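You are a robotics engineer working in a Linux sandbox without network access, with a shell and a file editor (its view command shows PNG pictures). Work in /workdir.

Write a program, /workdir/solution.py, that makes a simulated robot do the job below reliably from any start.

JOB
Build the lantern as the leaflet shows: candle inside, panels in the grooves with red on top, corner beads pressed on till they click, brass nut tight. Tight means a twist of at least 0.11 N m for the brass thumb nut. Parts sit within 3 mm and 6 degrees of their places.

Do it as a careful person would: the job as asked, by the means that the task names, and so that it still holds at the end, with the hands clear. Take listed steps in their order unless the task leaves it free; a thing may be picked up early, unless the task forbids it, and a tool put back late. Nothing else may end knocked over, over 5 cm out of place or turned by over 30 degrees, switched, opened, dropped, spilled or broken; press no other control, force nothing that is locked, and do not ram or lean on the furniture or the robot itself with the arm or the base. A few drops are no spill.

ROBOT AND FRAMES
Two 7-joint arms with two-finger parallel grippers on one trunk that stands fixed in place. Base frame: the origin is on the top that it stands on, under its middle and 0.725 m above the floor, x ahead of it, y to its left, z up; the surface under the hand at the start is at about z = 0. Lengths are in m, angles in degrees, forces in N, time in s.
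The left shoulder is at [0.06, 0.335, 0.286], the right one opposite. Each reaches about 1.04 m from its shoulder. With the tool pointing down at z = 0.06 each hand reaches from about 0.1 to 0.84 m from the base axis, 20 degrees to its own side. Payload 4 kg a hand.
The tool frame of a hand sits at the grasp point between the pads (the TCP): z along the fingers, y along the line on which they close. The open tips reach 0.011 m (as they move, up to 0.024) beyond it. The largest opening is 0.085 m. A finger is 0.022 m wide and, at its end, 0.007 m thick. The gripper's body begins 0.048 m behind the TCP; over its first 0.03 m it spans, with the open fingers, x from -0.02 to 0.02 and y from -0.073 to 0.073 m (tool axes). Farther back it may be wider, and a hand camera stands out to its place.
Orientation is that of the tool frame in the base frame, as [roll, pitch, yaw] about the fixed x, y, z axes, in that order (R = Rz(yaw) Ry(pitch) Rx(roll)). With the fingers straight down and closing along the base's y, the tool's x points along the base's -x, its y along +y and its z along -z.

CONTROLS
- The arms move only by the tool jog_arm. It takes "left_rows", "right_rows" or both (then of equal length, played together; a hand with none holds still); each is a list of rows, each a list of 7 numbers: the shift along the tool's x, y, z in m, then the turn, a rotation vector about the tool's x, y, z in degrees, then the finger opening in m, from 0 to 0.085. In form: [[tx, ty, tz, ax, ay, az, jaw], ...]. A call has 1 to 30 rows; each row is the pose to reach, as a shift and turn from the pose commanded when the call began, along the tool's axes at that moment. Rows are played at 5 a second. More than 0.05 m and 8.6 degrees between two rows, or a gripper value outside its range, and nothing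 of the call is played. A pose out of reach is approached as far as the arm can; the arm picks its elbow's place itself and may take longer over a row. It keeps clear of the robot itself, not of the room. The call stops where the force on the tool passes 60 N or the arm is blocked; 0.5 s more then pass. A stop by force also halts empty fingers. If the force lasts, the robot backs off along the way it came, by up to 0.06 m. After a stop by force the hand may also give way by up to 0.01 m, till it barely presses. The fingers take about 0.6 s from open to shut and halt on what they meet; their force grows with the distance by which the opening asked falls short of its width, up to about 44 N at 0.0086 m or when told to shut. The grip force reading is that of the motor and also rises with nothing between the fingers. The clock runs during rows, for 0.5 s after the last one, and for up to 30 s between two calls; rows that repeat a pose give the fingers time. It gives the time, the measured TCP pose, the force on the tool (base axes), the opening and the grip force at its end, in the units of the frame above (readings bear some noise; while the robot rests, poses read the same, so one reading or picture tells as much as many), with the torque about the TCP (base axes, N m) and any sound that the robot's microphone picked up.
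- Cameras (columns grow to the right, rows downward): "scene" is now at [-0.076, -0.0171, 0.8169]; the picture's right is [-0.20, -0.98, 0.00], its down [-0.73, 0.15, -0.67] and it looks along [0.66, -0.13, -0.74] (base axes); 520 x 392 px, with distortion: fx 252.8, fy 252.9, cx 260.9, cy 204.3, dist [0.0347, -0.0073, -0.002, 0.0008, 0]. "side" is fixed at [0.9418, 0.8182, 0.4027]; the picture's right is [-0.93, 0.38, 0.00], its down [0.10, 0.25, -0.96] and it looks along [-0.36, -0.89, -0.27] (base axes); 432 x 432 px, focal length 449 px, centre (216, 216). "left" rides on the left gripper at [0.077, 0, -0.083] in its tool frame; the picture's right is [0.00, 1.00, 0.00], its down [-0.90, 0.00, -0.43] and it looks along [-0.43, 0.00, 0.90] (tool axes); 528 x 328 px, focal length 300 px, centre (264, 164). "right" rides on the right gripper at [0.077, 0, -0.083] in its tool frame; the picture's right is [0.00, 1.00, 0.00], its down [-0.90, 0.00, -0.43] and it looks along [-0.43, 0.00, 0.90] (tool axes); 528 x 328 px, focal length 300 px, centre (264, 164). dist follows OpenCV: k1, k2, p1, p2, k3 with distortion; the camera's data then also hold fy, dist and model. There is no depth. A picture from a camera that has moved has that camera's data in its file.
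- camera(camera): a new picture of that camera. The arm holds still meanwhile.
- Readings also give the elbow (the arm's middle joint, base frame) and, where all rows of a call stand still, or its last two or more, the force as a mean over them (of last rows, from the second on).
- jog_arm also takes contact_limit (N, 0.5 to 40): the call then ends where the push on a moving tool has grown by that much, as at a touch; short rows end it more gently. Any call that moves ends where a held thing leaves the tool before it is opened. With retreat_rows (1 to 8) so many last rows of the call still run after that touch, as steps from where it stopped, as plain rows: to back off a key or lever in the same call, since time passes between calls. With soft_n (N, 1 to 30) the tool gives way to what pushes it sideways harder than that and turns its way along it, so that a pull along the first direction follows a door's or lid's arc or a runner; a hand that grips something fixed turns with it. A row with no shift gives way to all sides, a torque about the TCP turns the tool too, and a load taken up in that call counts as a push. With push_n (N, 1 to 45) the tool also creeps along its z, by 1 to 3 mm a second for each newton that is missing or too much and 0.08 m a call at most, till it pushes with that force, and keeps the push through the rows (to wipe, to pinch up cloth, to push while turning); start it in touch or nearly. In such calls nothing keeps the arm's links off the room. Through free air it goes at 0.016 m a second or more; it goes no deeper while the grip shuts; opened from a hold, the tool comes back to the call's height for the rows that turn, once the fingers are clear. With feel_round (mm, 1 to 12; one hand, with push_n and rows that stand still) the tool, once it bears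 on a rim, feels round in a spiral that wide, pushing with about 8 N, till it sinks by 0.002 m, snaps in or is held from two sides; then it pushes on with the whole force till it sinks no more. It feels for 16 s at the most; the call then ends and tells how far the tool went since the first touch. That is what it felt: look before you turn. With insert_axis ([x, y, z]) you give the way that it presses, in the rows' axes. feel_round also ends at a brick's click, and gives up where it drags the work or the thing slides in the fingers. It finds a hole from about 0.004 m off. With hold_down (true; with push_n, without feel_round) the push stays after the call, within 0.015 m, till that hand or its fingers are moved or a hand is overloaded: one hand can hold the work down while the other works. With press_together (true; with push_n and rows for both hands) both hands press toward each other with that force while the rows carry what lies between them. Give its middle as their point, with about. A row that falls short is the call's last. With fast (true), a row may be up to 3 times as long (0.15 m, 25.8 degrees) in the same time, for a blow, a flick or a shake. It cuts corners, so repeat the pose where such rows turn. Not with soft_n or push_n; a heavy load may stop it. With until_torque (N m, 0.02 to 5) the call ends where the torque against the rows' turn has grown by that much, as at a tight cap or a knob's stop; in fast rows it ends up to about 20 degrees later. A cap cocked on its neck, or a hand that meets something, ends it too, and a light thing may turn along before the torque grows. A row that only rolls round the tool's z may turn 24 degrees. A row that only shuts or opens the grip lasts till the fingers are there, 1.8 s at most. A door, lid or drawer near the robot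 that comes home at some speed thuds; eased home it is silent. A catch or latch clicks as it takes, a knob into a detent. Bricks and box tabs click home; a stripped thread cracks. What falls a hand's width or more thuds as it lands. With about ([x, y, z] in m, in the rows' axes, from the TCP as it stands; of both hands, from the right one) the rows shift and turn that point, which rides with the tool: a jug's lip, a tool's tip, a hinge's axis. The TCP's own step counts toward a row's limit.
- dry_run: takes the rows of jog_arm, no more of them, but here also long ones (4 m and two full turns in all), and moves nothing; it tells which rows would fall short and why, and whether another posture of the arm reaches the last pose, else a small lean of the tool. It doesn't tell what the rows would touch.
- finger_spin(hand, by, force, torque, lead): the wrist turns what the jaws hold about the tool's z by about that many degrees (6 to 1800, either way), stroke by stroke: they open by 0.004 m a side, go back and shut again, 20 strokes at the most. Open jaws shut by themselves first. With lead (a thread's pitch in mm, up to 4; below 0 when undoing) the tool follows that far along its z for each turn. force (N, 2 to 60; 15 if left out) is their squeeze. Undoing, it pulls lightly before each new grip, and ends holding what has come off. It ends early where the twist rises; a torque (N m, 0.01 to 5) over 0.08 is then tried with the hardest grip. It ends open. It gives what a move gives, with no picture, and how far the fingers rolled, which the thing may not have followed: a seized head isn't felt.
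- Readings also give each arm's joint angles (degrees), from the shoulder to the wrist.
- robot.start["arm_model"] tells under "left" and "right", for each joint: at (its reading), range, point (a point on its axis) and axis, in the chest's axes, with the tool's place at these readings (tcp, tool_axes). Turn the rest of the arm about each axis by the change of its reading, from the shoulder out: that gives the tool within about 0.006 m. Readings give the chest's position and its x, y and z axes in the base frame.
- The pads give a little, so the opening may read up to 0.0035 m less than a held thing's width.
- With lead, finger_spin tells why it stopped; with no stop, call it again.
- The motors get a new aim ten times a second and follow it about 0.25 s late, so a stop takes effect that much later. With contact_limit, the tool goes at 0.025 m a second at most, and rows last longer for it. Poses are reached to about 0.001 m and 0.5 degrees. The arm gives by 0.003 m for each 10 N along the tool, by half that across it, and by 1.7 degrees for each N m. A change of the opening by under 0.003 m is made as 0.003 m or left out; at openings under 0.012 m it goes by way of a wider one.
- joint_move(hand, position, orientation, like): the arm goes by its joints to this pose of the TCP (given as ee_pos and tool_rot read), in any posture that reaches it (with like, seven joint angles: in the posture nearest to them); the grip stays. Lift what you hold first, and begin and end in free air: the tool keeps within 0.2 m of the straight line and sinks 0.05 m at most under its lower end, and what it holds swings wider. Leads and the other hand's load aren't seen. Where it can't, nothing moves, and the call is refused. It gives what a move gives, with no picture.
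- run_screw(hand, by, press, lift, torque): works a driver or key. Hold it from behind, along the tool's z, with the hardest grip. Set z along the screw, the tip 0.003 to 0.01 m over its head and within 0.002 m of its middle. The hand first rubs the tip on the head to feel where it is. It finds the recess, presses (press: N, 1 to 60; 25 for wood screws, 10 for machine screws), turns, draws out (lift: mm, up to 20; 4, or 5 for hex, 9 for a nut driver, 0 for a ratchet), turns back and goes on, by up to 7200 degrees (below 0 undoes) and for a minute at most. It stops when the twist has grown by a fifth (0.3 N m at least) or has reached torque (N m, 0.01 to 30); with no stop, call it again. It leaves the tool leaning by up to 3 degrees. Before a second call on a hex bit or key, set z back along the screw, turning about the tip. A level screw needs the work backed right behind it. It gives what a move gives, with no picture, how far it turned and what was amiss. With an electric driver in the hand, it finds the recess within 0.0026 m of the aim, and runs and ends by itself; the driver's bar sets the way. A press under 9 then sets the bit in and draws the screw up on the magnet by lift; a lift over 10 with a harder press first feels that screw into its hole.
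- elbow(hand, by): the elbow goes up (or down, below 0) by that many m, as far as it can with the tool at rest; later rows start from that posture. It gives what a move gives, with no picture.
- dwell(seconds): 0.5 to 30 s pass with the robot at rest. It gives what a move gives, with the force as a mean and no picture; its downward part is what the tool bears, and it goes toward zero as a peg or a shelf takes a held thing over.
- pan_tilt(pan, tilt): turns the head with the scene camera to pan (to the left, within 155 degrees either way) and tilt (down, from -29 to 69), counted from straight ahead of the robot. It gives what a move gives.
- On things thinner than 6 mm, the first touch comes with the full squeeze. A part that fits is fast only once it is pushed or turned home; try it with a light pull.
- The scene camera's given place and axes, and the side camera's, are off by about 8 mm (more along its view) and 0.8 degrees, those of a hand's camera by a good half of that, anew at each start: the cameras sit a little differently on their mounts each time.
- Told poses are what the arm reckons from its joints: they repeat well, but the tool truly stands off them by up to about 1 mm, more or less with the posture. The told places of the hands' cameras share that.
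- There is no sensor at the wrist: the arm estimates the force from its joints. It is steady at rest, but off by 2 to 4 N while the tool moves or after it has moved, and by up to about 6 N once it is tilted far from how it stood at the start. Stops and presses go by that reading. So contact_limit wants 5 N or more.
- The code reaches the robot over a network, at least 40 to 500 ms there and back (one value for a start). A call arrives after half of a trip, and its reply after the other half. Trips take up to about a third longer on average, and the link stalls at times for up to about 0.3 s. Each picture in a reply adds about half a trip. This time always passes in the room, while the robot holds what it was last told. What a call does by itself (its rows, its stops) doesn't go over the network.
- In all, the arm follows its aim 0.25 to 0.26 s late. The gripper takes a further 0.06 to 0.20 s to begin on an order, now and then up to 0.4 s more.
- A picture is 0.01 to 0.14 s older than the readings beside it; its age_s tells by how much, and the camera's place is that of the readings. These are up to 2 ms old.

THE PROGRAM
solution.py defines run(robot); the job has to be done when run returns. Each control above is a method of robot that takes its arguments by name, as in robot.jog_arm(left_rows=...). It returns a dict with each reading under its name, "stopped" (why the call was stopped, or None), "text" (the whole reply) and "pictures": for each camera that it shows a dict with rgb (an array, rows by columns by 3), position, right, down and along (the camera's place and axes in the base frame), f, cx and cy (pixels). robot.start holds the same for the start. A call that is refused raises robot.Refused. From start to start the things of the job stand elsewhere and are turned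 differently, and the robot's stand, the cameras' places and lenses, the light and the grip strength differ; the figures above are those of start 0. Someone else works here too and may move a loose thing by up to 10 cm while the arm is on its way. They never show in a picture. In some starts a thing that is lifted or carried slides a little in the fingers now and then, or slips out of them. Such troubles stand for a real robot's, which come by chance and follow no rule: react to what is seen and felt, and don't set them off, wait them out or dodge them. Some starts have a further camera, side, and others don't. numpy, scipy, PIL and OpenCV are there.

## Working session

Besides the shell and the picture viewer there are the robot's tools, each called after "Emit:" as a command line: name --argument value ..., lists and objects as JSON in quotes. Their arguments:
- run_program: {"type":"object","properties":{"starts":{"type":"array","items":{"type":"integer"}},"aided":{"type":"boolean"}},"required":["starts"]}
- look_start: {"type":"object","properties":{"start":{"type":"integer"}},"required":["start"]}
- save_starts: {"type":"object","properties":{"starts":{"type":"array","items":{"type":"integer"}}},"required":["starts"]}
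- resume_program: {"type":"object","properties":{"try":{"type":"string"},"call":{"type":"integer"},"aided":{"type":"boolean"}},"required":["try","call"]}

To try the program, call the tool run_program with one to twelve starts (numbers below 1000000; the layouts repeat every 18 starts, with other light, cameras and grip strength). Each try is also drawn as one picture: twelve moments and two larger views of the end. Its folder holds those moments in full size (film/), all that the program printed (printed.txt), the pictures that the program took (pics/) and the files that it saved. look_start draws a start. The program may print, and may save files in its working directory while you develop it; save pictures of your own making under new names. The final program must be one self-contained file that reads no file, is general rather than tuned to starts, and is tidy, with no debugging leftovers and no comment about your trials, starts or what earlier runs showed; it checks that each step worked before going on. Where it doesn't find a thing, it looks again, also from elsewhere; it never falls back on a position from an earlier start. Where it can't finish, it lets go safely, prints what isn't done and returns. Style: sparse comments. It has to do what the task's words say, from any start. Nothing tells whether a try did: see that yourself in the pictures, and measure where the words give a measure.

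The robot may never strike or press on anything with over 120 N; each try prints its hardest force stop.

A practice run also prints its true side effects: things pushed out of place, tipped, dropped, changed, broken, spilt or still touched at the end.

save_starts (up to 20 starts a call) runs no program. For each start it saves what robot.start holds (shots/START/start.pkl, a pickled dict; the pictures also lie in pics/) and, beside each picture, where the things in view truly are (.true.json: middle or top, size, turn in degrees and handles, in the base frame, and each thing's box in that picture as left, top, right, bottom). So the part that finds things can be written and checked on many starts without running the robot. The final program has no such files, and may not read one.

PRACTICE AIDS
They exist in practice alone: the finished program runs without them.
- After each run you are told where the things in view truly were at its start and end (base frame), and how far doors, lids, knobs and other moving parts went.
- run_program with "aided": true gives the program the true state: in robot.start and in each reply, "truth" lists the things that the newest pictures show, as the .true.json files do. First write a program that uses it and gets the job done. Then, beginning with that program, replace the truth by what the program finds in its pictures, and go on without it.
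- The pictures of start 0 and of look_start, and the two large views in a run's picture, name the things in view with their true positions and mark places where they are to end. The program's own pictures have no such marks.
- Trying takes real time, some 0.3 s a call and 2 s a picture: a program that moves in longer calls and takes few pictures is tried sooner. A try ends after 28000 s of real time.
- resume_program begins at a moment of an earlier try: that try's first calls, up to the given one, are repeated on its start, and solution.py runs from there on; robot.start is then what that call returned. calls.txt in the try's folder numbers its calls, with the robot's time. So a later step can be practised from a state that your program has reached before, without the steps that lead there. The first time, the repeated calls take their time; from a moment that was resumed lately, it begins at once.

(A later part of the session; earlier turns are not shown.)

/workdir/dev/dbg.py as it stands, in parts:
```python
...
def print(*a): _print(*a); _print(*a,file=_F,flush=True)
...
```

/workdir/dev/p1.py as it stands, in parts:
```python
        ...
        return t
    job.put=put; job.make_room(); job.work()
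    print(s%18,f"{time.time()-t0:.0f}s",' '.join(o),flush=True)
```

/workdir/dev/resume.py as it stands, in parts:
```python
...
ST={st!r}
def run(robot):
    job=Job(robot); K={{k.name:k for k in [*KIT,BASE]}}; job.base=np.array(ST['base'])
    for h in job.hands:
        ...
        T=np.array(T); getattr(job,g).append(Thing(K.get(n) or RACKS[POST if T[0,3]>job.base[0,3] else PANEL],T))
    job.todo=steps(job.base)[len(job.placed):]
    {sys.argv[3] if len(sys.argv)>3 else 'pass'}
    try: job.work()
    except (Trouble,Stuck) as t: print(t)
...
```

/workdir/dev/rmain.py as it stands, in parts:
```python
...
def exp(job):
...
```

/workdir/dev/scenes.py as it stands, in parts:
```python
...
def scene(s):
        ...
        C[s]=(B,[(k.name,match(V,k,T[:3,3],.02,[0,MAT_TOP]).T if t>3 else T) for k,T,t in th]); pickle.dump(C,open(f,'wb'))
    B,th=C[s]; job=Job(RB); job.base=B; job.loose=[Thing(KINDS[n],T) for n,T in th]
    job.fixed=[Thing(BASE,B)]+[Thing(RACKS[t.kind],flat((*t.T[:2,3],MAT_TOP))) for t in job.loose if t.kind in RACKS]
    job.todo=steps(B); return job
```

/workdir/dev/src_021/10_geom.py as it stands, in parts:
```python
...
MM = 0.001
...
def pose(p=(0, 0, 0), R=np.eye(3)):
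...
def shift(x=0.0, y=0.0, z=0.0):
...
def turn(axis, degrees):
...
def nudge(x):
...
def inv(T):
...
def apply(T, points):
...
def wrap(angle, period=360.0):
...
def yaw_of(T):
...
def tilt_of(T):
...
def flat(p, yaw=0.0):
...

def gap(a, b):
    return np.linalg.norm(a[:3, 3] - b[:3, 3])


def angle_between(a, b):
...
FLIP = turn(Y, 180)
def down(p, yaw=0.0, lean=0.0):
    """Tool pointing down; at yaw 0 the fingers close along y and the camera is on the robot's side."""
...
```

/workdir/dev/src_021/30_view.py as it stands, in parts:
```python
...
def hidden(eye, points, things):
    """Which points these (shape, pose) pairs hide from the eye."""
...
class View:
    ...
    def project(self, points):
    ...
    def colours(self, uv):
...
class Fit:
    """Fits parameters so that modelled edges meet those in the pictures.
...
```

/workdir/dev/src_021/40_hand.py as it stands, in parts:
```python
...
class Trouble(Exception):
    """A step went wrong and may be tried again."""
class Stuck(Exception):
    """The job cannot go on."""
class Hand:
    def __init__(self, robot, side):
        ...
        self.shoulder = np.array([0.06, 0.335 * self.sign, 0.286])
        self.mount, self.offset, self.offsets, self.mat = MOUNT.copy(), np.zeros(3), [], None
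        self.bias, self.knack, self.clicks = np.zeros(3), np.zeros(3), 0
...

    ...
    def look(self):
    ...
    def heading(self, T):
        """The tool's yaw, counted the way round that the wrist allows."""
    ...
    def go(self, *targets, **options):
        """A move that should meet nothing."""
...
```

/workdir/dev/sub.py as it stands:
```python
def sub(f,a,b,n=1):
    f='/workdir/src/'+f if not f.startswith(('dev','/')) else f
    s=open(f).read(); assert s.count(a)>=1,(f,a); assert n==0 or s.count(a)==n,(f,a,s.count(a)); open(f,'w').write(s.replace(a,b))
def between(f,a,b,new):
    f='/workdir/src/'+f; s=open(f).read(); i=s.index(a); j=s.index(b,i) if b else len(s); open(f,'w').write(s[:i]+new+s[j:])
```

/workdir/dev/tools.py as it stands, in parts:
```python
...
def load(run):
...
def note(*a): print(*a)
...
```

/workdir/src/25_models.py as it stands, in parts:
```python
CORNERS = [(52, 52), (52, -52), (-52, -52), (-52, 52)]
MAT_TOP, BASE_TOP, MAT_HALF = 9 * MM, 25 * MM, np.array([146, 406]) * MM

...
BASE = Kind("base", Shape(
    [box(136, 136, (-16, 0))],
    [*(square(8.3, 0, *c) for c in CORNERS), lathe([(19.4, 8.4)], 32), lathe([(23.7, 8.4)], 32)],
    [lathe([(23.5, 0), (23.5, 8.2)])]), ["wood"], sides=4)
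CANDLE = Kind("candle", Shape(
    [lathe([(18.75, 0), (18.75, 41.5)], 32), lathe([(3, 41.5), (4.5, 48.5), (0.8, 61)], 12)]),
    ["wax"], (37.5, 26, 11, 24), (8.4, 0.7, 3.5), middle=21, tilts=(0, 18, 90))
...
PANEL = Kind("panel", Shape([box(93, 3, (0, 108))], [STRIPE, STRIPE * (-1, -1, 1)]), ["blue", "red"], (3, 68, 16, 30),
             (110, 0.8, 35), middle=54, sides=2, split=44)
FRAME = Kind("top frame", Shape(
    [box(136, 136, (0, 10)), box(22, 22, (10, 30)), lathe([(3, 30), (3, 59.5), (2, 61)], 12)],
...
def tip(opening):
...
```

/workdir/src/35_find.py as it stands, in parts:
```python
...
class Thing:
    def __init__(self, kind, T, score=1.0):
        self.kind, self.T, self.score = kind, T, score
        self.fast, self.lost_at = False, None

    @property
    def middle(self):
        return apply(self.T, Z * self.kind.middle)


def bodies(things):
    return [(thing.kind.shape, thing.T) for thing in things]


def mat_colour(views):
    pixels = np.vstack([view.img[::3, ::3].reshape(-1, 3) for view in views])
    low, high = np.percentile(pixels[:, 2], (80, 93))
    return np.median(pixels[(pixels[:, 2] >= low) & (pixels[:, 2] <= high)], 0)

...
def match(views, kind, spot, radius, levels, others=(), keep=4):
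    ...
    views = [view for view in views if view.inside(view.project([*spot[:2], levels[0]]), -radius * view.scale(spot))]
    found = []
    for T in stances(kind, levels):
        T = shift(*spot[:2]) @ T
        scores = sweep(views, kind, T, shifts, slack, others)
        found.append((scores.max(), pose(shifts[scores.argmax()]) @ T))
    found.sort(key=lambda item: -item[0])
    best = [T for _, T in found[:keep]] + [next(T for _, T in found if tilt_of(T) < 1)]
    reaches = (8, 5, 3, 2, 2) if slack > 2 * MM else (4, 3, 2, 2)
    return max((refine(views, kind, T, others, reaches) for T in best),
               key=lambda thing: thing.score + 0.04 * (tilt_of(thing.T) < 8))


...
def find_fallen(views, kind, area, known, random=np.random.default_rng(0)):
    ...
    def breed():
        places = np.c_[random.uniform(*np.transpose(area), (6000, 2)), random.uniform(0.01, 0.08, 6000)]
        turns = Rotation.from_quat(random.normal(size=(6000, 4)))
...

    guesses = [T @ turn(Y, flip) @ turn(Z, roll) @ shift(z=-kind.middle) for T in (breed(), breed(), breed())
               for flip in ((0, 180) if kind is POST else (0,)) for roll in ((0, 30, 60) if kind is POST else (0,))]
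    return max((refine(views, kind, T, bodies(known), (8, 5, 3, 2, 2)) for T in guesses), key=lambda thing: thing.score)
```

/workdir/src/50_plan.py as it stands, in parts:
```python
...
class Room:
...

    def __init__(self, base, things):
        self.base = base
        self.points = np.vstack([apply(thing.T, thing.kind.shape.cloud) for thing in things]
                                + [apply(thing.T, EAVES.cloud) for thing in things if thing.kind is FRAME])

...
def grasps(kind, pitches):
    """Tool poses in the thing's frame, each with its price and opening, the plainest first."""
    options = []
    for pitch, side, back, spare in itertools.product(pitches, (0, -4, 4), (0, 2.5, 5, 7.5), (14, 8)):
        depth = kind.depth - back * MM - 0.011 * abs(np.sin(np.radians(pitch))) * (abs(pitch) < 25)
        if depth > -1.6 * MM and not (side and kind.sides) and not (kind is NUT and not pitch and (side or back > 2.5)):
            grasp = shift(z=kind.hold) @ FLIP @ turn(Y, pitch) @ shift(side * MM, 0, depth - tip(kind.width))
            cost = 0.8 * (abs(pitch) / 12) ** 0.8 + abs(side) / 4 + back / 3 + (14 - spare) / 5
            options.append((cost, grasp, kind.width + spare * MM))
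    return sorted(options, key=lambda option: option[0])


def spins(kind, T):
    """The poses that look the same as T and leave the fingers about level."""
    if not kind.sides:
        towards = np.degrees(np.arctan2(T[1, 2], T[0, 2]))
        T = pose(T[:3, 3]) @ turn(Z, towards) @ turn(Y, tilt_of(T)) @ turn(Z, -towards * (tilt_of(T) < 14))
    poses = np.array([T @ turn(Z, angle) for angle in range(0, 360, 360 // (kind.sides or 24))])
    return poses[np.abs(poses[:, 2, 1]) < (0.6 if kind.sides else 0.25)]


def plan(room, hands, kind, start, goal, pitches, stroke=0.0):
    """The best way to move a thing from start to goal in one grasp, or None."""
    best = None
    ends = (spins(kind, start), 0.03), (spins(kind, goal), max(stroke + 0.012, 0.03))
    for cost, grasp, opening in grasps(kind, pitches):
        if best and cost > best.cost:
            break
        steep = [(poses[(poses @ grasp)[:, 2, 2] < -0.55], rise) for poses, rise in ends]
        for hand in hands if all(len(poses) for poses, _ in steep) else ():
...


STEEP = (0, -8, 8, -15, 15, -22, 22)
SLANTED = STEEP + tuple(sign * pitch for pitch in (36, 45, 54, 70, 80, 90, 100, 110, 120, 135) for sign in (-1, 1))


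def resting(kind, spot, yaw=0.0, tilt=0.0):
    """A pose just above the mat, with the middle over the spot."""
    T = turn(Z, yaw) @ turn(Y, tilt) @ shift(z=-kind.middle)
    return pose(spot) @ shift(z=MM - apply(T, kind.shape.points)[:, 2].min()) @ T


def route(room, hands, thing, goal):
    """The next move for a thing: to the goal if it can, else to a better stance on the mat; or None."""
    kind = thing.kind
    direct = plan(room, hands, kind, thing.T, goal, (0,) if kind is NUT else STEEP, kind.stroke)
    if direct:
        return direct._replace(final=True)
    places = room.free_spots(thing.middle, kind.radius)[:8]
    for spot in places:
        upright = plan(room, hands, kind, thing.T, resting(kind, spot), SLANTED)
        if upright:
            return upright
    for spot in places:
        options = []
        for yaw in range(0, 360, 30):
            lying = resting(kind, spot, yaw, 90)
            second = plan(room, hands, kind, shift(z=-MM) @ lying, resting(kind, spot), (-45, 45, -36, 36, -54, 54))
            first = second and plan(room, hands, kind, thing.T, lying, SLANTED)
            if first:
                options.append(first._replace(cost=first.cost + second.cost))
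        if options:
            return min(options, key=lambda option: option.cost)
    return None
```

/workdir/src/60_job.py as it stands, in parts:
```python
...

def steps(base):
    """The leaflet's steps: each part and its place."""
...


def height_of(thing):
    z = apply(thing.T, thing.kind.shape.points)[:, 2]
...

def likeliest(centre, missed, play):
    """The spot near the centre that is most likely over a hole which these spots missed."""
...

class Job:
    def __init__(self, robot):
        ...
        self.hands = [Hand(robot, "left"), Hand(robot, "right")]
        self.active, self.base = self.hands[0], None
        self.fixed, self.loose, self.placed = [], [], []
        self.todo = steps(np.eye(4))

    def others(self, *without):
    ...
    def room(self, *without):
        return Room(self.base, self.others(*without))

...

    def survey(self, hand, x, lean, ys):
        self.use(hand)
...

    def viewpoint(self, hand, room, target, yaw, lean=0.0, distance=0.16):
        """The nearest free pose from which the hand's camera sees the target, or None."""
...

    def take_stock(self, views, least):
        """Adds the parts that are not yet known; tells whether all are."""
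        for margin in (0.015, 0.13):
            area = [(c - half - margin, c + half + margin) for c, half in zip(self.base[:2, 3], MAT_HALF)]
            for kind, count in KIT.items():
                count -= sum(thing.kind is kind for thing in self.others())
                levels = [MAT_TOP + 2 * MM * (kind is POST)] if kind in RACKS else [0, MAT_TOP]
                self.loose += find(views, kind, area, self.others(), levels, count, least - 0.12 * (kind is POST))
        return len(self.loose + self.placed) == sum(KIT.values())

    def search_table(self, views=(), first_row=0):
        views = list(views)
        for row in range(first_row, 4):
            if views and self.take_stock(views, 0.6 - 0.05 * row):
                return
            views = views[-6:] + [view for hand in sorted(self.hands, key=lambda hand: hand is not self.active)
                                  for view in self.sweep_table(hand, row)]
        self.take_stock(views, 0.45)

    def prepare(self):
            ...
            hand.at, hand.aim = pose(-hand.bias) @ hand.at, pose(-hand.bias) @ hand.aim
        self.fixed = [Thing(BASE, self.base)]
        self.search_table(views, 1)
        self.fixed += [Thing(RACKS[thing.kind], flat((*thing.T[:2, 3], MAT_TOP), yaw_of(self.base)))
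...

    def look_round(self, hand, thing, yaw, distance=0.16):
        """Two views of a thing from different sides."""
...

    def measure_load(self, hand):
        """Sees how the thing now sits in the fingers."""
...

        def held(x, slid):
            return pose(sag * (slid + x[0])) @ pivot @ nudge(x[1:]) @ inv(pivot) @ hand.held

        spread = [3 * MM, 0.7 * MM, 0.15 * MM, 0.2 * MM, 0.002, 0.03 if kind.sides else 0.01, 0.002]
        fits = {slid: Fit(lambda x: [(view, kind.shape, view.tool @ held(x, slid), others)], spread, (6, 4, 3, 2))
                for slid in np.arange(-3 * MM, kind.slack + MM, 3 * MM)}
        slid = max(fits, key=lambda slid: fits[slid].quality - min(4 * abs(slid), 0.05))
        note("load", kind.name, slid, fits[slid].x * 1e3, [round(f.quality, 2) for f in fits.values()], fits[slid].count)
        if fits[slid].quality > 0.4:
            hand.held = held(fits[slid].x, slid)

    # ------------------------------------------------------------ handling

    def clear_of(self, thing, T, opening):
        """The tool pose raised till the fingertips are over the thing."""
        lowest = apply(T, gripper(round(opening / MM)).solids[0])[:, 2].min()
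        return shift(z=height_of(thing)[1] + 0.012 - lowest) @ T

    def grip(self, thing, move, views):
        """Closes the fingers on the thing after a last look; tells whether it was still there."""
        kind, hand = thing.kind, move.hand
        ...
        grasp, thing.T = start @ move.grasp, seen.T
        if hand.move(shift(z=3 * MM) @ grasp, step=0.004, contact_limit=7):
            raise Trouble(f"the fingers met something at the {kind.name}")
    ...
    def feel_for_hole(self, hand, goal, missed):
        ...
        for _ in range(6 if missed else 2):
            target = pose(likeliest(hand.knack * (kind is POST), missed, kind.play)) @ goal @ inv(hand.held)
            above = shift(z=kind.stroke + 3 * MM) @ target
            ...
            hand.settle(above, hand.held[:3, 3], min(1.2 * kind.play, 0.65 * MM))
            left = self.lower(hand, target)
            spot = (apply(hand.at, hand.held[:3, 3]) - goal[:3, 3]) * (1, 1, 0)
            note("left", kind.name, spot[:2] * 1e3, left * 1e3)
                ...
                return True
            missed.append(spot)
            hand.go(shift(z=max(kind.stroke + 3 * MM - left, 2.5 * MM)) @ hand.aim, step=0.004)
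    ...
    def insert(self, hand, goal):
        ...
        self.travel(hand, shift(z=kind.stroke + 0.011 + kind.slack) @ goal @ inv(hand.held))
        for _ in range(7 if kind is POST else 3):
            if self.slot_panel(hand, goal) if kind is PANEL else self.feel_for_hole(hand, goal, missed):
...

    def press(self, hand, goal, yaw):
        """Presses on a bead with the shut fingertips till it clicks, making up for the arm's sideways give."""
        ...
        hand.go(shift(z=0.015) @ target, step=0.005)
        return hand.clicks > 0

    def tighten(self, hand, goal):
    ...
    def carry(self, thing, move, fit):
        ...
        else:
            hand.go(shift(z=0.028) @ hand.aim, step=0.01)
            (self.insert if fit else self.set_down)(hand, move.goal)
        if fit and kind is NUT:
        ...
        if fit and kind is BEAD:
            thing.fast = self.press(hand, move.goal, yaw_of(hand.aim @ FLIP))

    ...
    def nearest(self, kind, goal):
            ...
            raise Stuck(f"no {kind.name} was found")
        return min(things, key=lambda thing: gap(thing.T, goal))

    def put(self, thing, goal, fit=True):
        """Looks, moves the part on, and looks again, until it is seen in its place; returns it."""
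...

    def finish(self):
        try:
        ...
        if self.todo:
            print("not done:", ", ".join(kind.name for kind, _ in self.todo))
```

```bash
cd /workdir/dev && python3 - <<'E'
from sub import *
# ---- find
sub('35_find.py','''        self.fast, self.lost_at = False, None
''','''        self.fast, self.presses, self.lost_at = False, 0, None
''')
sub('35_find.py','''        return apply(self.T, Z * self.kind.middle)

''','''        return apply(self.T, Z * self.kind.middle)

    @property
    def way_out(self):
        return self.T[:3, 2] if self.kind is PANEL else Z

    @property
    def fallen(self):
        return self.kind.sides and tilt_of(self.T) > 20

''')
sub('35_find.py','random.uniform(0.01, 0.08, 6000)','0.01 + 0.16 * random.random(6000) ** 2')
sub('35_find.py','''    guesses = [T @ turn(Y, flip) @ turn(Z, roll) @ shift(z=-kind.middle) for T in (breed(), breed(), breed())
               for flip in ((0, 180) if kind is POST else (0,)) for roll in ((0, 30, 60) if kind is POST else (0,))]
    return max((refine(views, kind, T, bodies(known), (8, 5, 3, 2, 2)) for T in guesses), key=lambda thing: thing.score)
''','''    found = []
    for T in (breed() for _ in range(3)):
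        guesses = [T] if kind is PANEL else []
        if kind is POST:
            guesses = [along(T[:3, 3], way * T[:3, 2]) @ turn(Z, roll) for way in (1, -1) for roll in (0, 30, 60)]
        found += [refine(views, kind, P @ shift(z=-kind.middle), bodies(known), (8, 5, 3, 2, 2)) for P in guesses]
        if kind is not POST:
            level = max(apply(T @ shift(z=-kind.middle), kind.shape.points)[:, 2].min(), 0)
            found.append(match(views, kind, T[:3, 3], 0.012, [level], bodies(known)))
    return max(found, key=lambda thing: thing.score)
''')
sub('10_geom.py','''def gap(a, b):''','''def along(p, axis):
    """The pose at p whose z runs along the axis and whose y is level."""
    return flat(p, np.degrees(np.arctan2(axis[1], axis[0]))) @ turn(Y, np.degrees(np.arctan2(np.hypot(*axis[:2]), axis[2])))


def gap(a, b):''')
# ---- plan
sub('50_plan.py','''    def __init__(self, base, things):
        self.base = base
''','''    def __init__(self, mat, things):
        self.mat = mat
''')
sub('50_plan.py','self.base','self.mat',0)
between('50_plan.py','    options = []\n    for pitch, side','def plan(','''    options = []
    for pitch, back, spare in itertools.product(pitches, (0, 2.5, 5, 7.5), (14, 8)):
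        if abs(pitch) < 25:
            depth = kind.depth - 0.011 * abs(np.sin(np.radians(pitch))) - back * MM
        else:
            depth = min(kind.depth, 0.38 * kind.width) - back * MM
        if depth < -1.6 * MM or kind is NUT and not pitch and back > 2.5:
            continue
        asides = [(0, 0)] + [(0, 25), (0, 50)] * (kind is POST and abs(pitch) > 25)
        for aside, lower in asides + [(-4, 0), (4, 0)] * (not kind.sides and (kind is not NUT or pitch != 0)):
            grasp = (shift(z=kind.hold - lower * MM) @ FLIP @ turn(Y, pitch)
                     @ shift(aside * MM, 0, depth - tip(kind.width)))
            cost = 0.8 * (abs(pitch) / 12) ** 0.8 + abs(aside) / 4 + lower / 25 + back / 3 + (14 - spare) / 5
            options.append((cost, grasp, kind.width + spare * MM))
    return sorted(options, key=lambda option: option[0])


def spins(kind, T):
    """The poses that look the same as T and leave the fingers about level."""
    if not kind.sides:
        T = along(T[:3, 3], T[:3, 2])
        T = T @ turn(Z, -yaw_of(T) * (tilt_of(T) < 14))
    poses = np.array([T @ turn(Z, angle) for angle in range(0, 360, 360 // (kind.sides or 24))])
    return poses[np.abs(poses[:, 2, 1]) < {0: 0.25, 2: 0.85, 4: 0.72}[kind.sides]]


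''')
between('50_plan.py','STEEP = (0',None,'''STEEP = (0, -8, 8, -15, 15, -22, 22)
HALFWAY = (-45, 45, -36, 36, -54, 54)
SLANTED = STEEP + HALFWAY + tuple(sign * pitch for pitch in (70, 80, 90, 100, 110, 120, 135) for sign in (-1, 1))


def resting(kind, spot, yaw=0.0, tilt=0.0):
    """A pose just above the mat, with the middle over the spot."""
    T = turn(Z, yaw) @ turn(Y, tilt) @ shift(z=-kind.middle)
    return pose(spot) @ shift(z=MM - apply(T, kind.shape.points)[:, 2].min()) @ T


def route(room, hands, thing, goal):
    """The next move for a thing: to the goal if it can, else to a better stance on the mat; or None."""
    kind = thing.kind
    pitches = (0,) if kind is NUT else STEEP + HALFWAY * (kind is POST and thing.fallen)
    direct = plan(room, hands, kind, thing.T, goal, pitches, kind.stroke)
    if direct:
        return direct._replace(final=True)
    if kind is PANEL:
        return None
    places = room.free_spots(thing.middle, kind.radius)[:10]
    for spot in places if kind is not POST else ():
        upright = plan(room, hands, kind, thing.T, resting(kind, spot), SLANTED)
        if upright:
            return upright
    for spot in places:
        options = []
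        for lying in (resting(kind, spot, yaw, 90) for yaw in range(0, 360, 30)):
            if room.clearance(kind.shape, lying) > 0.01 and room.floor(apply(lying, kind.shape.points)).all():
                after = goal if kind is POST else resting(kind, spot)
                second = plan(room, hands, kind, shift(z=-MM) @ lying, after, HALFWAY)
                first = second and plan(room, hands, kind, thing.T, lying, SLANTED)
                if first:
                    options.append(first._replace(cost=first.cost + second.cost))
        if options:
            return min(options, key=lambda option: option.cost)
    return None
''')
# ---- job
J='60_job.py'
between(J,'def steps(base)','def height_of','''class Step:
    """A part's place, seen from the base; with `aside`, a place on the mat for that very thing."""

    def __init__(self, kind, place, aside=None):
        self.kind, self.place, self.aside, self.tries = kind, place, aside, 0


def leaflet():
    at = lambda kind, x, y, z, yaw=0: Step(kind, flat(np.array([x, y, z]) * MM, yaw))
    return [at(CANDLE, 0, 0, 0), *(at(POST, *c, 0) for c in CORNERS),
            *(at(PANEL, *side) for side in ((0, -52, 0), (52, 0, 0, 90), (-52, 0, 0, 90), (0, 52, 0))),
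            at(FRAME, 0, 0, 110), *(at(BEAD, *c, 120) for c in CORNERS), at(ROOF, 0, 0, 120), at(NUT, 0, 0, 160)]


''')
between(J,'def likeliest','class Job','''def likeliest(centre, missed, kind):
    """The spot most likely over the hole, given where the part came to rest before and how far up."""
    span = np.arange(-24, 25) * min(kind.play / 2, 0.2 * MM)
    grid = centre + np.stack(np.meshgrid(span, span, 0), -1).reshape(-1, 3)
    odds = (1 + ((grid - centre) ** 2).sum(1) / (1.4 * MM) ** 2) ** -2
    if missed:
        apart = grid[:, None, :2] - np.array(missed)[:, :2]
        odds *= (1 - 0.7 * np.exp(-0.5 * (apart ** 2).sum(2) / kind.play ** 2)).prod(1)
        if kind is POST:
            # The peg is chamfered, so it sinks the deeper the nearer it is to the hole.
            level = np.array(missed)[:, 2] - np.minimum(np.abs(apart).max(2), 2.1 * MM)
            odds *= ((1 + ((level - level.mean(1, keepdims=True)) / (1.2 * MM)) ** 2) ** -2).prod(1)
    return grid[odds.argmax()]


''')
sub(J,'''        self.active, self.base = self.hands[0], None
        self.fixed, self.loose, self.placed = [], [], []
        self.todo = steps(np.eye(4))
''','''        self.active, self.base, self.mat = self.hands[0], None, None
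        self.fixed, self.loose, self.placed = [], [], []
        self.todo, self.troubled = leaflet(), False
''')
sub(J,'return Room(self.base, self.others(*without))','return Room(self.mat, self.others(*without))')
between(J,'    def survey(','    def viewpoint','''    def survey(self, hand, stations):
        self.use(hand)
        views = []
        for x, y, lean in stations:
            self.overhead(hand, down((x, y, 0.31), 180, lean))
            views.append(hand.look())
        return views

    def sweep_table(self, hand, row):
        x, lean = ((0.56, 20), (0.46, 14), (0.6, 30))[row % 3]
        ys = (0.46, 0.26, 0.06) if hand.sign > 0 else (-0.42, -0.2, 0.02)
        return self.survey(hand, [(x, y + 0.07 * hand.sign * (row % 2), lean) for y in ys])

    def look_over(self, spot):
        x, y = np.clip(spot[0], 0.52, 0.6), spot[1]
        return self.survey(self.active, [(x, y - 0.09, 20), (x - 0.12, y, 25), (x, y + 0.09, 20)])

''')
between(J,'    def take_stock','    def search_table','''    def take_stock(self, views, least):
        """Adds the parts that are not yet known; tells whether all are."""
        missing = lambda kind: KIT[kind] - sum(thing.kind is kind for thing in self.others())
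        for margin, kind in itertools.product((0.015, 0.13), KIT):
            area = [(c - half - margin, c + half + margin) for c, half in zip(self.mat[:2, 3], MAT_HALF)]
            area[0] = area[0][0], min(area[0][1], TABLE_END)
            if self.troubled and missing(kind):
                thing = find_fallen(views, kind, area, self.others())
                note("fallen", kind.name, thing.score, thing.middle * 1e3, tilt_of(thing.T))
                self.loose += [thing] * bool(thing.score > least - 0.05 and self.apart(thing))
            levels = [MAT_TOP + 2 * MM * (kind is POST)] if kind in RACKS else [0, MAT_TOP]
            doubt = 0.12 * (kind is POST and not self.troubled)
            self.loose += find(views, kind, area, self.others(), levels, missing(kind), least - doubt)
        return not any(map(missing, KIT))

    def apart(self, thing):
        return all(np.linalg.norm(thing.middle - other.middle) > 0.012 for other in self.loose + self.placed)

''')
sub(J,'''        self.fixed = [Thing(BASE, self.base)]
''','''        self.mat, self.fixed = self.base, [Thing(BASE, self.base)]
''')
between(J,'    def look_round','    def measure_load','''    def look_round(self, hand, thing, yaw):
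        """Views of a thing from different sides."""
        room, others = self.room(), bodies(self.others(thing))
        count, distance = (3, 0.2) if thing.fallen else (2, 0.16)
        target = thing.middle if thing.fallen else apply(thing.T, Z * (thing.kind.middle + thing.kind.hold) / 2)
        crown, options = apply(thing.T, thing.kind.shape.cloud), {}
        crown = crown[crown[:, 2] > crown[:, 2].max() - (0.04 if thing.fallen else 5 * MM)]
        for offset in (45, -45, 20, -20, 75, -75, 105, -105, 135, -135, 180):
            if len(options) < count and all(abs(wrap(offset - taken)) >= 55 for taken in options):
                T = self.viewpoint(hand, room, target, yaw + offset, distance=distance)
                if T is not None and hidden(apply(T, MOUNT[:3, 3]), crown, others).mean() < (0.6 if thing.fallen else 0.3):
                    options[offset] = T
        if not options:
            raise Trouble(f"there is no clear view of the {thing.kind.name}")
        views = []
        for T in sorted(options.values(), key=lambda T: abs(hand.heading(T) - hand.heading(hand.aim))):
            self.travel(hand, T, 0.085)
            views.append(hand.look())
        return views

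    def measure(self, thing, views, anew):
        """The thing as these views show it, near where it is thought to be."""
        kind, others = thing.kind, bodies(self.others(thing))
        fits = [refine(views, kind, thing.T, others, reaches) for reaches in ((6, 4, 3, 2, 2), (3, 2, 2))]
        doubtful = max(fit.score for fit in fits) < 0.55
        if anew or doubtful:
            level = height_of(thing)[0]
            levels = [0, MAT_TOP] + [level] * int(level > MAT_TOP + MM)
            fits.append(match(views, kind, thing.middle, 0.012, levels, others))
        if thing.fallen and anew:
            fits.append(find_fallen(views, kind, [(c - 0.09, c + 0.09) for c in thing.middle[:2]], self.others(thing)))
        best = max(fits, key=lambda fit: fit.score)
        if not kind.sides and tilt_of(best.T) < 14:
            upright = refine(views, kind, pose(best.middle - Z * kind.middle), others, spread=(0.004, 1e-4))
            on_edge = len(set(self.room().floor(apply(best.T, kind.shape.points)))) > 1
            if upright.score > best.score - (0.03 if on_edge else 0.12):
                best = upright
        note("seen", kind.name, round(best.score, 2), best.middle * 1e3, tilt_of(best.T), [round(h.mean(), 2) for h in best.fit.hits if len(h)])
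        return best

    def follow_base(self, views):
        """Takes the plans along if the base has moved."""
        base = self.fixed[0]
        seen = refine(views, BASE, self.base, bodies(self.others(base)), (6, 4, 3, 2, 2))
        if seen.score < 0.55:
            seen = match(views, BASE, self.base[:3, 3], 0.11, [MAT_TOP], bodies(self.loose))
        now = flat((*seen.T[:2, 3], BASE_TOP), yaw_of(self.base) + wrap(yaw_of(seen.T) - yaw_of(self.base), 90))
        note("base", seen.score, seen.fit.count, (now - self.base)[:2, 3] * 1e3, yaw_of(now) - yaw_of(self.base))
        if seen.score > 0.5 and (gap(now, self.base) > 1.5 * MM or angle_between(now, self.base) > 1.5):
            for thing in (base, *self.placed):
                thing.T = now @ inv(self.base) @ thing.T
            self.base = now

    def review(self, step):
        """After a trouble: checks the lantern so far, and finds what was lost."""
        lost = [thing for thing in self.loose if thing.lost_at is not None]
        views = self.look_over(self.base[:3, 3])
        for thing in lost:
            if np.hypot(*(thing.lost_at - self.base[:3, 3])[:2]) > 0.1:
                views += self.look_over(thing.lost_at)
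        self.loose = [thing for thing in self.loose if thing not in lost]
        self.follow_base(views)
        for thing in [thing for thing in self.placed[::-1] if thing.kind in RACKS and self.todo[0].kind in (*RACKS, FRAME)]:
            seen = refine(views, thing.kind, thing.T, bodies(self.others(thing)), (3, 2, 2))
            note("check", thing.kind.name, seen.score, seen.fit.count)
            if seen.fit.count > 30 and seen.score < 0.3:
                self.placed.remove(thing)
                self.todo.insert(0, Step(thing.kind, inv(self.base) @ thing.T))
        if any(thing.kind is step.kind for thing in lost):
            landed = refine(views, step.kind, self.base @ step.place, bodies(self.others()))
            note("landed", landed.score)
            self.loose += [landed] * bool(landed.score > 0.6 and self.apart(landed))
        self.search_table(views)

''')
sub(J,'''        def held(x, slid):
            return pose(sag * (slid + x[0])) @ pivot @ nudge(x[1:]) @ inv(pivot) @ hand.held

        spread = [3 * MM, 0.7 * MM, 0.15 * MM, 0.2 * MM, 0.002, 0.03 if kind.sides else 0.01, 0.002]
        fits = {slid: Fit(lambda x: [(view, kind.shape, view.tool @ held(x, slid), others)], spread, (6, 4, 3, 2))
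                for slid in np.arange(-3 * MM, kind.slack + MM, 3 * MM)}
        slid = max(fits, key=lambda slid: fits[slid].quality - min(4 * abs(slid), 0.05))
        note("load", kind.name, slid, fits[slid].x * 1e3, [round(f.quality, 2) for f in fits.values()], fits[slid].count)
''','''        def held(x, slid):
            return (pose(sag * (slid[0] + x[0]) + np.cross(Y, sag) * slid[1])
                    @ pivot @ nudge(x[1:]) @ inv(pivot) @ hand.held)

        spread = [3 * MM, 0.7 * MM, 0.15 * MM, 0.2 * MM, 0.002, 0.03 if kind.sides else 0.01, 0.002]
        asides = (0, -3 * MM, 3 * MM, -6 * MM, 6 * MM) if hand.load.fallen else (0,)
        fits = {slid: Fit(lambda x: [(view, kind.shape, view.tool @ held(x, slid), others)], spread, (6, 4, 3, 2))
                for slid in itertools.product(np.arange(-3 * MM, kind.slack + MM, 3 * MM), asides)}
        slid = max(fits, key=lambda slid: fits[slid].quality - min(4 * np.hypot(*slid), 0.05))
        note("load", kind.name, *slid, fits[slid].x * 1e3, [round(f.quality, 2) for k, f in fits.items() if k[1] == slid[1]], fits[slid].count)
''')
between(J,'    def clear_of','    def grip(','''    def clear_of(self, thing, T, opening):
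        """The tool pose drawn back till the fingertips are over the thing."""
        top = (apply(thing.T, thing.kind.shape.points) @ thing.way_out).max()
        tips = (apply(T, gripper(round(opening / MM)).solids[0]) @ thing.way_out).min()
        return pose(thing.way_out * (top + 0.012 - tips)) @ T

''')
sub(J,'hand.move(shift(z=3 * MM) @ grasp, step=0.004','hand.move(pose(thing.way_out * 3 * MM) @ grasp, step=0.004')
sub(J,'likeliest(hand.knack * (kind is POST), missed, kind.play)','likeliest(hand.knack * (kind is POST), missed, kind)')
sub(J,'''            left = self.lower(hand, target)
            spot =''','''            left = self.lower(hand, target, over=0.005)
            if left < -0.004:
                raise Trouble(f"nothing bears the {kind.name} at its place")
            spot =''')
sub(J,'missed.append(spot)','missed.append(spot + Z * left)')
sub(J,'''        for _ in range(7 if kind is POST else 3):''','''        for _ in range(9 if kind is POST else 3):''')
sub(J,'''            hand.go(shift(z=0.028) @ hand.aim, step=0.01)
''','''            hand.go(pose(thing.way_out * 0.028) @ hand.aim, step=0.01)
''')
between(J,'    def put(','    def finish','''    def advance(self, thing, goal, fit):
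        """Looks at a part and tells whether it is in its place; if not, moves it on."""
        kind, hand, yaw = thing.kind, self.active, yaw_of(self.active.aim @ FLIP)
        arrived = in_place if fit else lambda thing, goal: gap(thing.T, goal) < 0.015 and tilt_of(thing.T) < 10
        there = arrived(thing, goal)
        first = None if there else route(self.room(thing), self.hands, thing, goal)
        if first:
            hand, yaw = first.hand, yaw_of(first.start @ first.grasp @ FLIP)
        views = self.look_round(hand, thing, yaw)
        seen = self.measure(thing, views, anew=not there)
        if seen.score < 0.45:
            thing.lost_at = thing.middle
            raise Trouble(f"the {kind.name} is not where it was")
        thing.T = seen.T
        if arrived(thing, goal) and (thing.fast or not fit or kind not in (BEAD, NUT)):
            note("placed", kind.name, (seen.T - goal)[:3, 3] * 1e3, misfit(thing, goal)[0] * 1e3, misfit(thing, goal)[1])
            return True
        if there and fit and not arrived(thing, goal):
            raise Trouble(f"the {kind.name} does not sit right")
        if thing.fast:
            raise Stuck(f"the {kind.name} is fast but not in its place")
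        if fit and kind is BEAD and on_its_way(thing, goal) and thing.presses < 3:
            self.press(hand, thing, goal, yaw)
            return False
        move = route(self.room(thing), [hand], thing, goal) or route(self.room(thing), self.hands, thing, goal)
        if move is None:
            raise Trouble(f"no grasp reaches the {kind.name}")
        try:
            if move.hand is hand and self.grip(thing, move, views):
                self.carry(thing, move, fit and move.final)
        except Trouble:
            hand.shunned += [move.start @ move.grasp, move.goal @ move.grasp] * (thing.lost_at is None)
            raise
        return False

    def work(self, steps):
        """Does the steps in their order; each is done once its part is seen in its place."""
        while steps:
            step = steps[0]
            step.tries += 1
            if step.tries > 16:
                raise Stuck(f"the {step.kind.name} could not be put in its place")
            try:
                goal = self.base @ step.place
                if self.troubled:
                    self.recover()
                    self.review(step)
                    self.troubled = False
                elif step.aside:
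                    if step.aside not in self.loose or self.advance(step.aside, goal, fit=False):
                        steps.pop(0)
                elif self.advance(thing := self.nearest(step.kind, goal), goal, fit=True):
                    self.loose.remove(thing)
                    self.placed.append(thing)
                    steps.pop(0)
            except Trouble as trouble:
                print(f"{trouble}; looking again")
                self.troubled = True

    def make_room(self):
        """Moves small parts away from where the lantern would later be in the hand's way."""
        lantern = [Thing(step.kind, self.base @ step.place) for step in self.todo if step.kind in (POST, PANEL, FRAME)]
        for thing in [thing for thing in self.loose if thing.kind in (BEAD, ROOF, NUT)]:
            later = Room(self.mat, self.others(thing) + lantern)
            now, then = (plan(room, self.hands, thing.kind, thing.T, thing.T, SLANTED) for room in (self.room(thing), later))
            if now and (then is None or then.cost > now.cost + 2.5):
                for spot in later.free_spots(thing.middle, thing.kind.radius)[:1]:
                    self.work([Step(thing.kind, inv(self.base) @ resting(thing.kind, spot), aside=thing)])

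    def build(self):
        self.prepare()
        self.make_room()
        self.work(self.todo)

''')
sub(J,'", ".join(kind.name for kind, _ in self.todo)','", ".join(step.kind.name for step in self.todo)')
sub(J,'def press(self, hand, goal, yaw):','def press(self, hand, bead, goal, yaw):')
sub(J,'''        return hand.clicks > 0
''','''        bead.fast, bead.presses = hand.clicks > 0, bead.presses + 1
''')
sub(J,'''            thing.fast = self.press(hand, move.goal, yaw_of(hand.aim @ FLIP))''','''            thing.presses = 0
            self.press(hand, thing, move.goal, yaw_of(hand.aim @ FLIP))''')
sub('25_models.py','''MAT_TOP, BASE_TOP, MAT_HALF = 9 * MM, 25 * MM, np.array([146, 406]) * MM''','''MAT_TOP, BASE_TOP, MAT_HALF = 9 * MM, 25 * MM, np.array([146, 406]) * MM''')
sub('/workdir/dev/resume.py',"job.base=np.array(ST['base'])","job.mat=job.base=np.array(ST['base'])")
sub('/workdir/dev/resume.py',"job.todo=steps(job.base)[len(job.placed):]","job.todo=leaflet()[len(job.placed):]")
sub('/workdir/dev/resume.py',"try: job.work()","try: job.work(job.todo)")
sub('/workdir/dev/scenes.py',"job.base=B;","job.mat=job.base=B;")
sub('/workdir/dev/scenes.py',"job.todo=steps(B); return job","return job")
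E
python3 - <<'E'
import json,glob,pickle
import numpy as np
for s in (0,19,22,27,33):
    f=glob.glob(f'/workdir/shots/{s}/pics/*scene.true.json')
    if f:
        d=json.load(open(f[0])); d=d if isinstance(d,list) else d.get('things',d)
        print(s,[(t.get('name'),t.get('middle') or t.get('top'),t.get('size')) for t in d if any(w in t.get('name','') for w in ('table','mat','base','top'))][:5])
E
```

```text
0 [('top frame', None, [0.136, 0.136, 0.061])]
```

```bash
cd /workdir/dev && cat > te.py <<'E'
from tools import *
for run in ['021_start54','021_start55','021_start56','021_start57','021_start58','021_start62','021_start64','018_start45','018_start48','018_start59','016_start41','016_start37']:
    H,V=load(run); B=V[-1].e['base']; v=V[11]
    xs=np.arange(.66,.85,.001); c=v.colours(v.project(np.array([[(x,y,0) for y in np.arange(.2,.3,.01)] for x in xs]))).mean((1,2))
    print(run,(B[:2,3]*1e3).round(),round(yaw_of(B),1),'end',xs[np.argmin(c[2:]-c[:-2])+1].round(3))
E
python3 te.py
```

```text
021_start54 [550. -35.] -0.2 end 0.75
021_start55 [550.  14.] 0.5 end 0.698
021_start56 [550. -85.] 0.3 end 0.75
021_start57 [501.  15.] -0.5 end 0.701
021_start58 [550.  15.] -0.4 end 0.751
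021_start62 [550. -85.] -0.1 end 0.75
021_start64 [550.  15.] -0.0 end 0.75
018_start45 [500. 165.] 0.1 end 0.7
018_start48 [550. -85.] -0.4 end 0.751
018_start59 [550.  15.] -0.1 end 0.748
016_start41 [550.  14.] 0.0 end 0.75
016_start37 [550.  15.] 0.2 end 0.697
```

```bash
cd /workdir/dev && python3 - <<'E'
from sub import *
J='60_job.py'
sub(J,'''            area = [(c - half - margin, c + half + margin) for c, half in zip(self.mat[:2, 3], MAT_HALF)]
            area[0] = area[0][0], min(area[0][1], TABLE_END)
''','''            area = self.area(self.mat[:2, 3], MAT_HALF + margin)
''')
sub(J,'''    def take_stock(self''','''    def area(self, centre, half):
        """Spans in x and y round a centre, cut off at the table's far edge."""
        return np.minimum(np.c_[centre - half, centre + half], [[self.mat[0, 3] + 0.198], [np.inf]])

    def take_stock(self''')
sub(J,'[(c - 0.09, c + 0.09) for c in thing.middle[:2]]','self.area(thing.middle[:2], 0.12)')
sub(J,'''                    self.loose.remove(thing)
                    self.placed.append(thing)
''','''                    thing.T = goal
                    self.loose.remove(thing)
                    self.placed.append(thing)
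''')
sub(J,'''                self.placed.remove(thing)
''','''                self.placed.remove(thing)
                self.loose.append(thing)
''')
sub(J,'''        if arrived(thing, goal) and (thing.fast or not fit or kind not in (BEAD, NUT)):''','''        clicked = kind is BEAD and thing.fast and gap(thing.T, goal) < 5 * MM
        if clicked or arrived(thing, goal) and (thing.fast or not fit or kind not in (BEAD, NUT)):''')
sub('/workdir/dev/p1.py',"    job.put=put; job.make_room(); job.work()","""    def work(steps):
        for st in steps:
            G=job.base@st.place; t=put(st.aside or job.nearest(st.kind,G),G,not st.aside)
            if not st.aside: job.loose.remove(t); job.placed.append(t)
    job.work=work; job.make_room(); job.work(job.todo)""")
E
cat > p2.py <<'E'
from scenes import *
def pitch(p): return np.degrees(np.arctan2(-p.grasp[0,2],-p.grasp[2,2]))
rng=np.random.default_rng(int(sys.argv[1]))
for s in map(int,sys.argv[2:]):
  for n in range(4):
    job=scene(s); steps=job.todo
    for st in steps[:1+n]:
        t=job.nearest(st.kind,job.base@st.place); job.loose.remove(t); t.T=job.base@st.place; job.placed.append(t)
    G=job.base@steps[1+n].place; t=job.nearest(POST,G); room=job.room(t); o=[]
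    while len(o)<3:
        t.T=shift(z=-MM)@resting(POST,job.base[:3,3]*(1,1,0)+(rng.uniform(-.13,.17),rng.uniform(-.15,.3),MAT_TOP),rng.uniform(0,360),90)
        if room.clearance(POST.shape,t.T)<0: continue
        t0=time.time(); q=f"({(t.middle-job.base[:3,3])[0]*1e3:.0f},{(t.middle-job.base[:3,3])[1]*1e3:.0f} y{np.degrees(np.arctan2(t.T[1,2],t.T[0,2])):.0f})"
        for i in range(3):
            p=route(room,job.hands,t,G)
            if not p: q+=' FAIL'; break
            q+=f" {p.hand.side[0]}{p.cost:.0f}p{pitch(p):.0f}h{apply(p.grasp,Z*.02)[2]*1e3:.0f}"; t.T=shift(z=-MM)@p.goal
            if p.final: break
        o.append(q+f" {time.time()-t0:.0f}s")
    print(s%18,n,' | '.join(o),flush=True)
E
(timeout 500 python3 p2.py 0 18 21 > /tmp/a.txt 2>&1 & timeout 500 python3 p2.py 1 27 30 > /tmp/b.txt 2>&1; wait; cat /tmp/a.txt /tmp/b.txt)
```

```text
Traceback (most recent call last):
  File "/workdir/dev/p2.py", line 15, in <module>
    p=route(room,job.hands,t,G)
  File "/workdir/src/50_plan.py", line 113, in route
    pitches = (0,) if kind is NUT else STEEP + HALFWAY * (kind is POST and thing.fallen)
                                               ~~~~~~~~^~~~~~~~~~~~~~~~~~~~~~~~~~~~~~~~~
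TypeError: can't multiply sequence by non-int of type 'numpy.bool'
Traceback (most recent call last):
  File "/workdir/dev/p2.py", line 15, in <module>
    p=route(room,job.hands,t,G)
  File "/workdir/src/50_plan.py", line 113, in route
    pitches = (0,) if kind is NUT else STEEP + HALFWAY * (kind is POST and thing.fallen)
                                               ~~~~~~~~^~~~~~~~~~~~~~~~~~~~~~~~~~~~~~~~~
TypeError: can't multiply sequence by non-int of type 'numpy.bool'
```

```bash
cd /workdir/dev && python3 - <<'E'
from sub import *
sub('35_find.py','return self.kind.sides and tilt_of(self.T) > 20','return bool(self.kind.sides and tilt_of(self.T) > 20)')
E
(timeout 500 python3 p2.py 0 18 21 > /tmp/a.txt 2>&1 & timeout 500 python3 p2.py 1 27 30 > /tmp/b.txt 2>&1; wait; cat /tmp/a.txt /tmp/b.txt)
```

```text
0 0 (127,-135 y-97) r7p45h89 0s | (164,158 y-126) l7p-45h89 0s | (86,86 y112) l9p-45h64 0s
0 1 (-98,133 y-26) r10p-54h64 0s | (-2,129 y-2) r13p90h86 r8p-54h89 0s | (155,57 y-87) r7p-45h89 0s
0 2 (150,-98 y-98) r7p-45h89 0s | (117,66 y84) l7p-45h89 0s | (97,81 y-26) r14p-100h86 r7p-45h89 0s
0 3 (-44,114 y-161) l15p54h89 0s | (158,16 y-161) r14p-90h86 r9p45h89 1s | (117,37 y-61) r14p90h86 r9p45h89 0s
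3 0 (153,-93 y-49) r11p90h86 l7p-45h89 0s | (17,289 y-81) FAIL 15s | (134,80 y124) l11p-80h86 l7p-45h89 1s
3 1 (168,-8 y66) l12p-70h86 l7p-45h89 1s | (158,267 y-91) l8p-54h89 0s | (41,-147 y-82) r7p45h89 0s
3 2 (163,115 y115) l7p-45h34 0s | (43,121 y-14) r14p90h36 r7p-45h89 1s | (-108,75 y-92) l9p45h64 0s
3 3 (132,63 y-31) r15p100h86 r9p45h89 1s | (120,22 y117) r14p90h61 r9p45h89 1s | (162,77 y-89) r9p45h89 0s
9 0 (155,-10 y152) l11p-90h86 r7p45h89 1s | (106,-64 y-71) r8p45h89 0s | (-73,-113 y-52) r6p45h89 0s
9 1 (-48,-147 y-128) l13p-45h39 0s | (159,-82 y174) r7p-45h89 0s | (138,40 y-148) l12p90h86 r7p45h89 1s
9 2 (-108,-34 y-85) l8p45h89 0s | (46,228 y-98) FAIL 30s | (-97,-59 y102) r12p90h86 r7p45h89 1s
9 3 (162,199 y-75) l12p90h86 r8p45h89 1s | (98,119 y-30) l12p90h86 r8p45h89 1s | (22,203 y106) l16p-90h86 r8p45h89 2s
12 0 (159,31 y106) l7p-54h89 0s | (124,-94 y-96) r7p45h89 0s | (18,287 y103) FAIL 8s
12 1 (94,49 y75) l7p45h89 0s | (142,-142 y109) l7p-54h89 0s | (-120,-66 y-117) r14p-90h61 l9p-54h89 0s
12 2 (-84,80 y52) r12p90h86 l7p-54h89 0s | (156,208 y-118) r8p-54h64 0s | (-1,158 y56) l17p90h36 l9p-54h64 1s
12 3 (135,-8 y8) r15p90h86 r10p45h89 0s | (118,-122 y33) r14p90h86 r10p45h89 0s | (159,189 y122) l9p54h89 0s
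```

```bash
cd /workdir/dev && python3 - <<'E'
from sub import *
J='60_job.py'
sub('35_find.py','self.fast, self.presses, self.lost_at = False, 0, None','self.fast, self.blocked, self.presses, self.lost_at = False, False, 0, None')
sub(J,'return min(things, key=lambda thing: gap(thing.T, goal))','return min(things, key=lambda thing: (thing.blocked, gap(thing.T, goal)))')
sub(J,'''        if move is None:
            raise Trouble''','''        thing.blocked = move is None
        if thing.blocked:
            raise Trouble''')
E
python3 resume.py 021_start54 34 "t=min(job.loose,key=lambda t:np.linalg.norm(t.middle-(.635,.215,.079))); t.lost_at=job.active.at[:3,3]; job.troubled=True; del job.todo[1:]" && cd .. && dev/build.sh dev/rmain.py
```

```text
view 34 is call 111 -> resume at call 110
```

Emit:
resume_program --try "021_start54" --call 116

```text
start 54: the program ran to its end; ended at 522 s after 143 calls; force stops 0; side effects: none; picture: runs/022_start54/film.png
truly, at the start (base frame, m): battery candle middle [0.683, 0.057, 0.04], turned -102.0 degrees; grooved post middle [0.635, 0.155, 0.083], turned 90.0 degrees; grooved post middle [0.635, 0.215, 0.083], turned 90.0 degrees; grooved post middle [0.635, 0.275, 0.083], turned 90.0 degrees; grooved post middle [0.635, 0.335, 0.083], turned 90.0 degrees; red and blue panel middle [0.495, 0.164, 0.063], turned 180.0 degrees; red and blue panel middle [0.495, 0.22, 0.063], turned 180.0 degrees; red and blue panel middle [0.495, 0.276, 0.063], turned 180.0 degrees; red and blue panel middle [0.495, 0.332, 0.063], turned 180.0 degrees; top frame middle [0.49, -0.22, 0.04], turned 90.0 degrees; lantern roof middle [0.509, -0.409, 0.029], turned -48.0 degrees; red corner bead middle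 [0.61, -0.153, 0.019], turned 95.0 degrees; red corner bead middle [0.595, -0.215, 0.019], turned 176.0 degrees; red corner bead middle [0.71, -0.317, 0.01], turned 100.0 degrees; red corner bead middle [0.665, -0.106, 0.019], turned 15.0 degrees; brass thumb nut middle [0.602, -0.434, 0.024], turned 44.0 degrees
truly, at the end (base frame, m): battery candle middle [0.55, -0.035, 0.056], turned -109.0 degrees; grooved post middle [0.602, 0.017, 0.085], turned -180.0 degrees; grooved post middle [0.602, -0.087, 0.085], turned -90.0 degrees; grooved post middle [0.635, 0.275, 0.083], turned 90.0 degrees; grooved post middle [0.635, 0.335, 0.083], turned 90.0 degrees; red and blue panel middle [0.495, 0.164, 0.063], turned -180.0 degrees; red and blue panel middle [0.495, 0.22, 0.063], turned -180.0 degrees; red and blue panel middle [0.495, 0.276, 0.063], turned -180.0 degrees; red and blue panel middle [0.495, 0.332, 0.063], turned -180.0 degrees; top frame middle [0.49, -0.22, 0.04], turned 90.0 degrees; lantern roof middle [0.509, -0.409, 0.029], turned -48.0 degrees; red corner bead middle [0.61, -0.153, 0.019], turned 95.0 degrees; red corner bead middle [0.595, -0.215, 0.019], turned 176.0 degrees; red corner bead middle [0.71, -0.317, 0.01], turned 100.0 degrees; red corner bead middle [0.665, -0.106, 0.019], turned 15.0 degrees; brass thumb nut middle [0.602, -0.434, 0.024], turned 44.0 degrees
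the post left the fingers; looking again
```

```bash
cd /workdir && grep -v "^  \." runs/022_start54/trace.txt | cut -c1-200
```

```text
#14 v5 base 0.726 858 [-0.6  0.7] -0.181
#14 v5 check post 0.605 510
#14 v5 landed 0.035
#14 v5 fallen post 0.701 [671.7  78.9  26.1] 93.996
#24 v8 seen post 0.79 [671.5  78.5  22.6] 94.413 [0.86, 0.83, 0.68]
#39 v11 seen post 0.8 [671.9  78.7  22.9] 94.613 [0.75, 0.71, 0.9]
#42 v12 seen post 0.79 [671.7  78.5  23. ] 94.636 [0.72, 0.69, 0.87, 0.83]
#45 v12 move post left False False 14.7
#49 v13 load post 0.0 0 [-0.2 -0.2  0.2 -0.  -0.  -5.4  2.7] [0.64, 0.64, 0.63, 0.54, 0.51, 0.48, 0.45, 0.25, 0.24, 0.23, 0.22] 182
#61 v16 seen post 0.77 [520.7  84.8  19.1] 90.096 [0.71, 0.73, 0.88]
#64 v17 seen post 0.76 [520.7  84.8  19. ] 90.014 [0.72, 0.72, 0.88, 0.69]
#67 v17 move post left True True 8.5
the post left the fingers; looking again
#83 v23 base 0.75 896 [-0.5  0.5] -0.263
#83 v23 check post 0.601 498
#83 v23 landed 0.046
#83 v23 fallen post 0.743 [589.  118.9  27.7] 81.497
#93 v26 seen post 0.76 [588.1 118.2  27.4] 80.818 [0.75, 0.68, 0.85]
#96 v27 seen post 0.75 [588.2 118.1  27.6] 80.946 [0.78, 0.63, 0.81, 0.83]
#100 v27 move post left True True 7.5
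#104 v28 load post 0.0 0 [1.  0.6 0.1 0.1 0.8 5.6 1.1] [0.23, 0.34, 0.32, 0.28, 0.21, 0.21, 0.21, 0.18, 0.18, 0.11, 0.12] 211
#106 v28 left post [-0.4 -0.3] 11.92
#112 v28 left post [-0.2 -0.4] 11.62
#115 v29 load post 0.003 0 [-1.   0.5  0.1  0.   1.   7.7  1.2] [0.23, 0.3, 0.32, 0.29, 0.18, 0.18, 0.2, 0.18, 0.17, 0.11, 0.12] 200
#120 v29 left post [-0.2 -0.2] 11.32
#126 v29 left post [0.4 0.3] 12.02
#130 v29 left post [ 0.1 -0.2] 11.52
#134 v29 left post [-0.2  0.3] 1.32
#142 v31 seen post 0.7 [602.6 -87.4  81.3] 0.018 [0.72, 0.7]
#142 v31 placed post [0.6 0.  1.3] [0.6 0.1 1.3] 0.018
```

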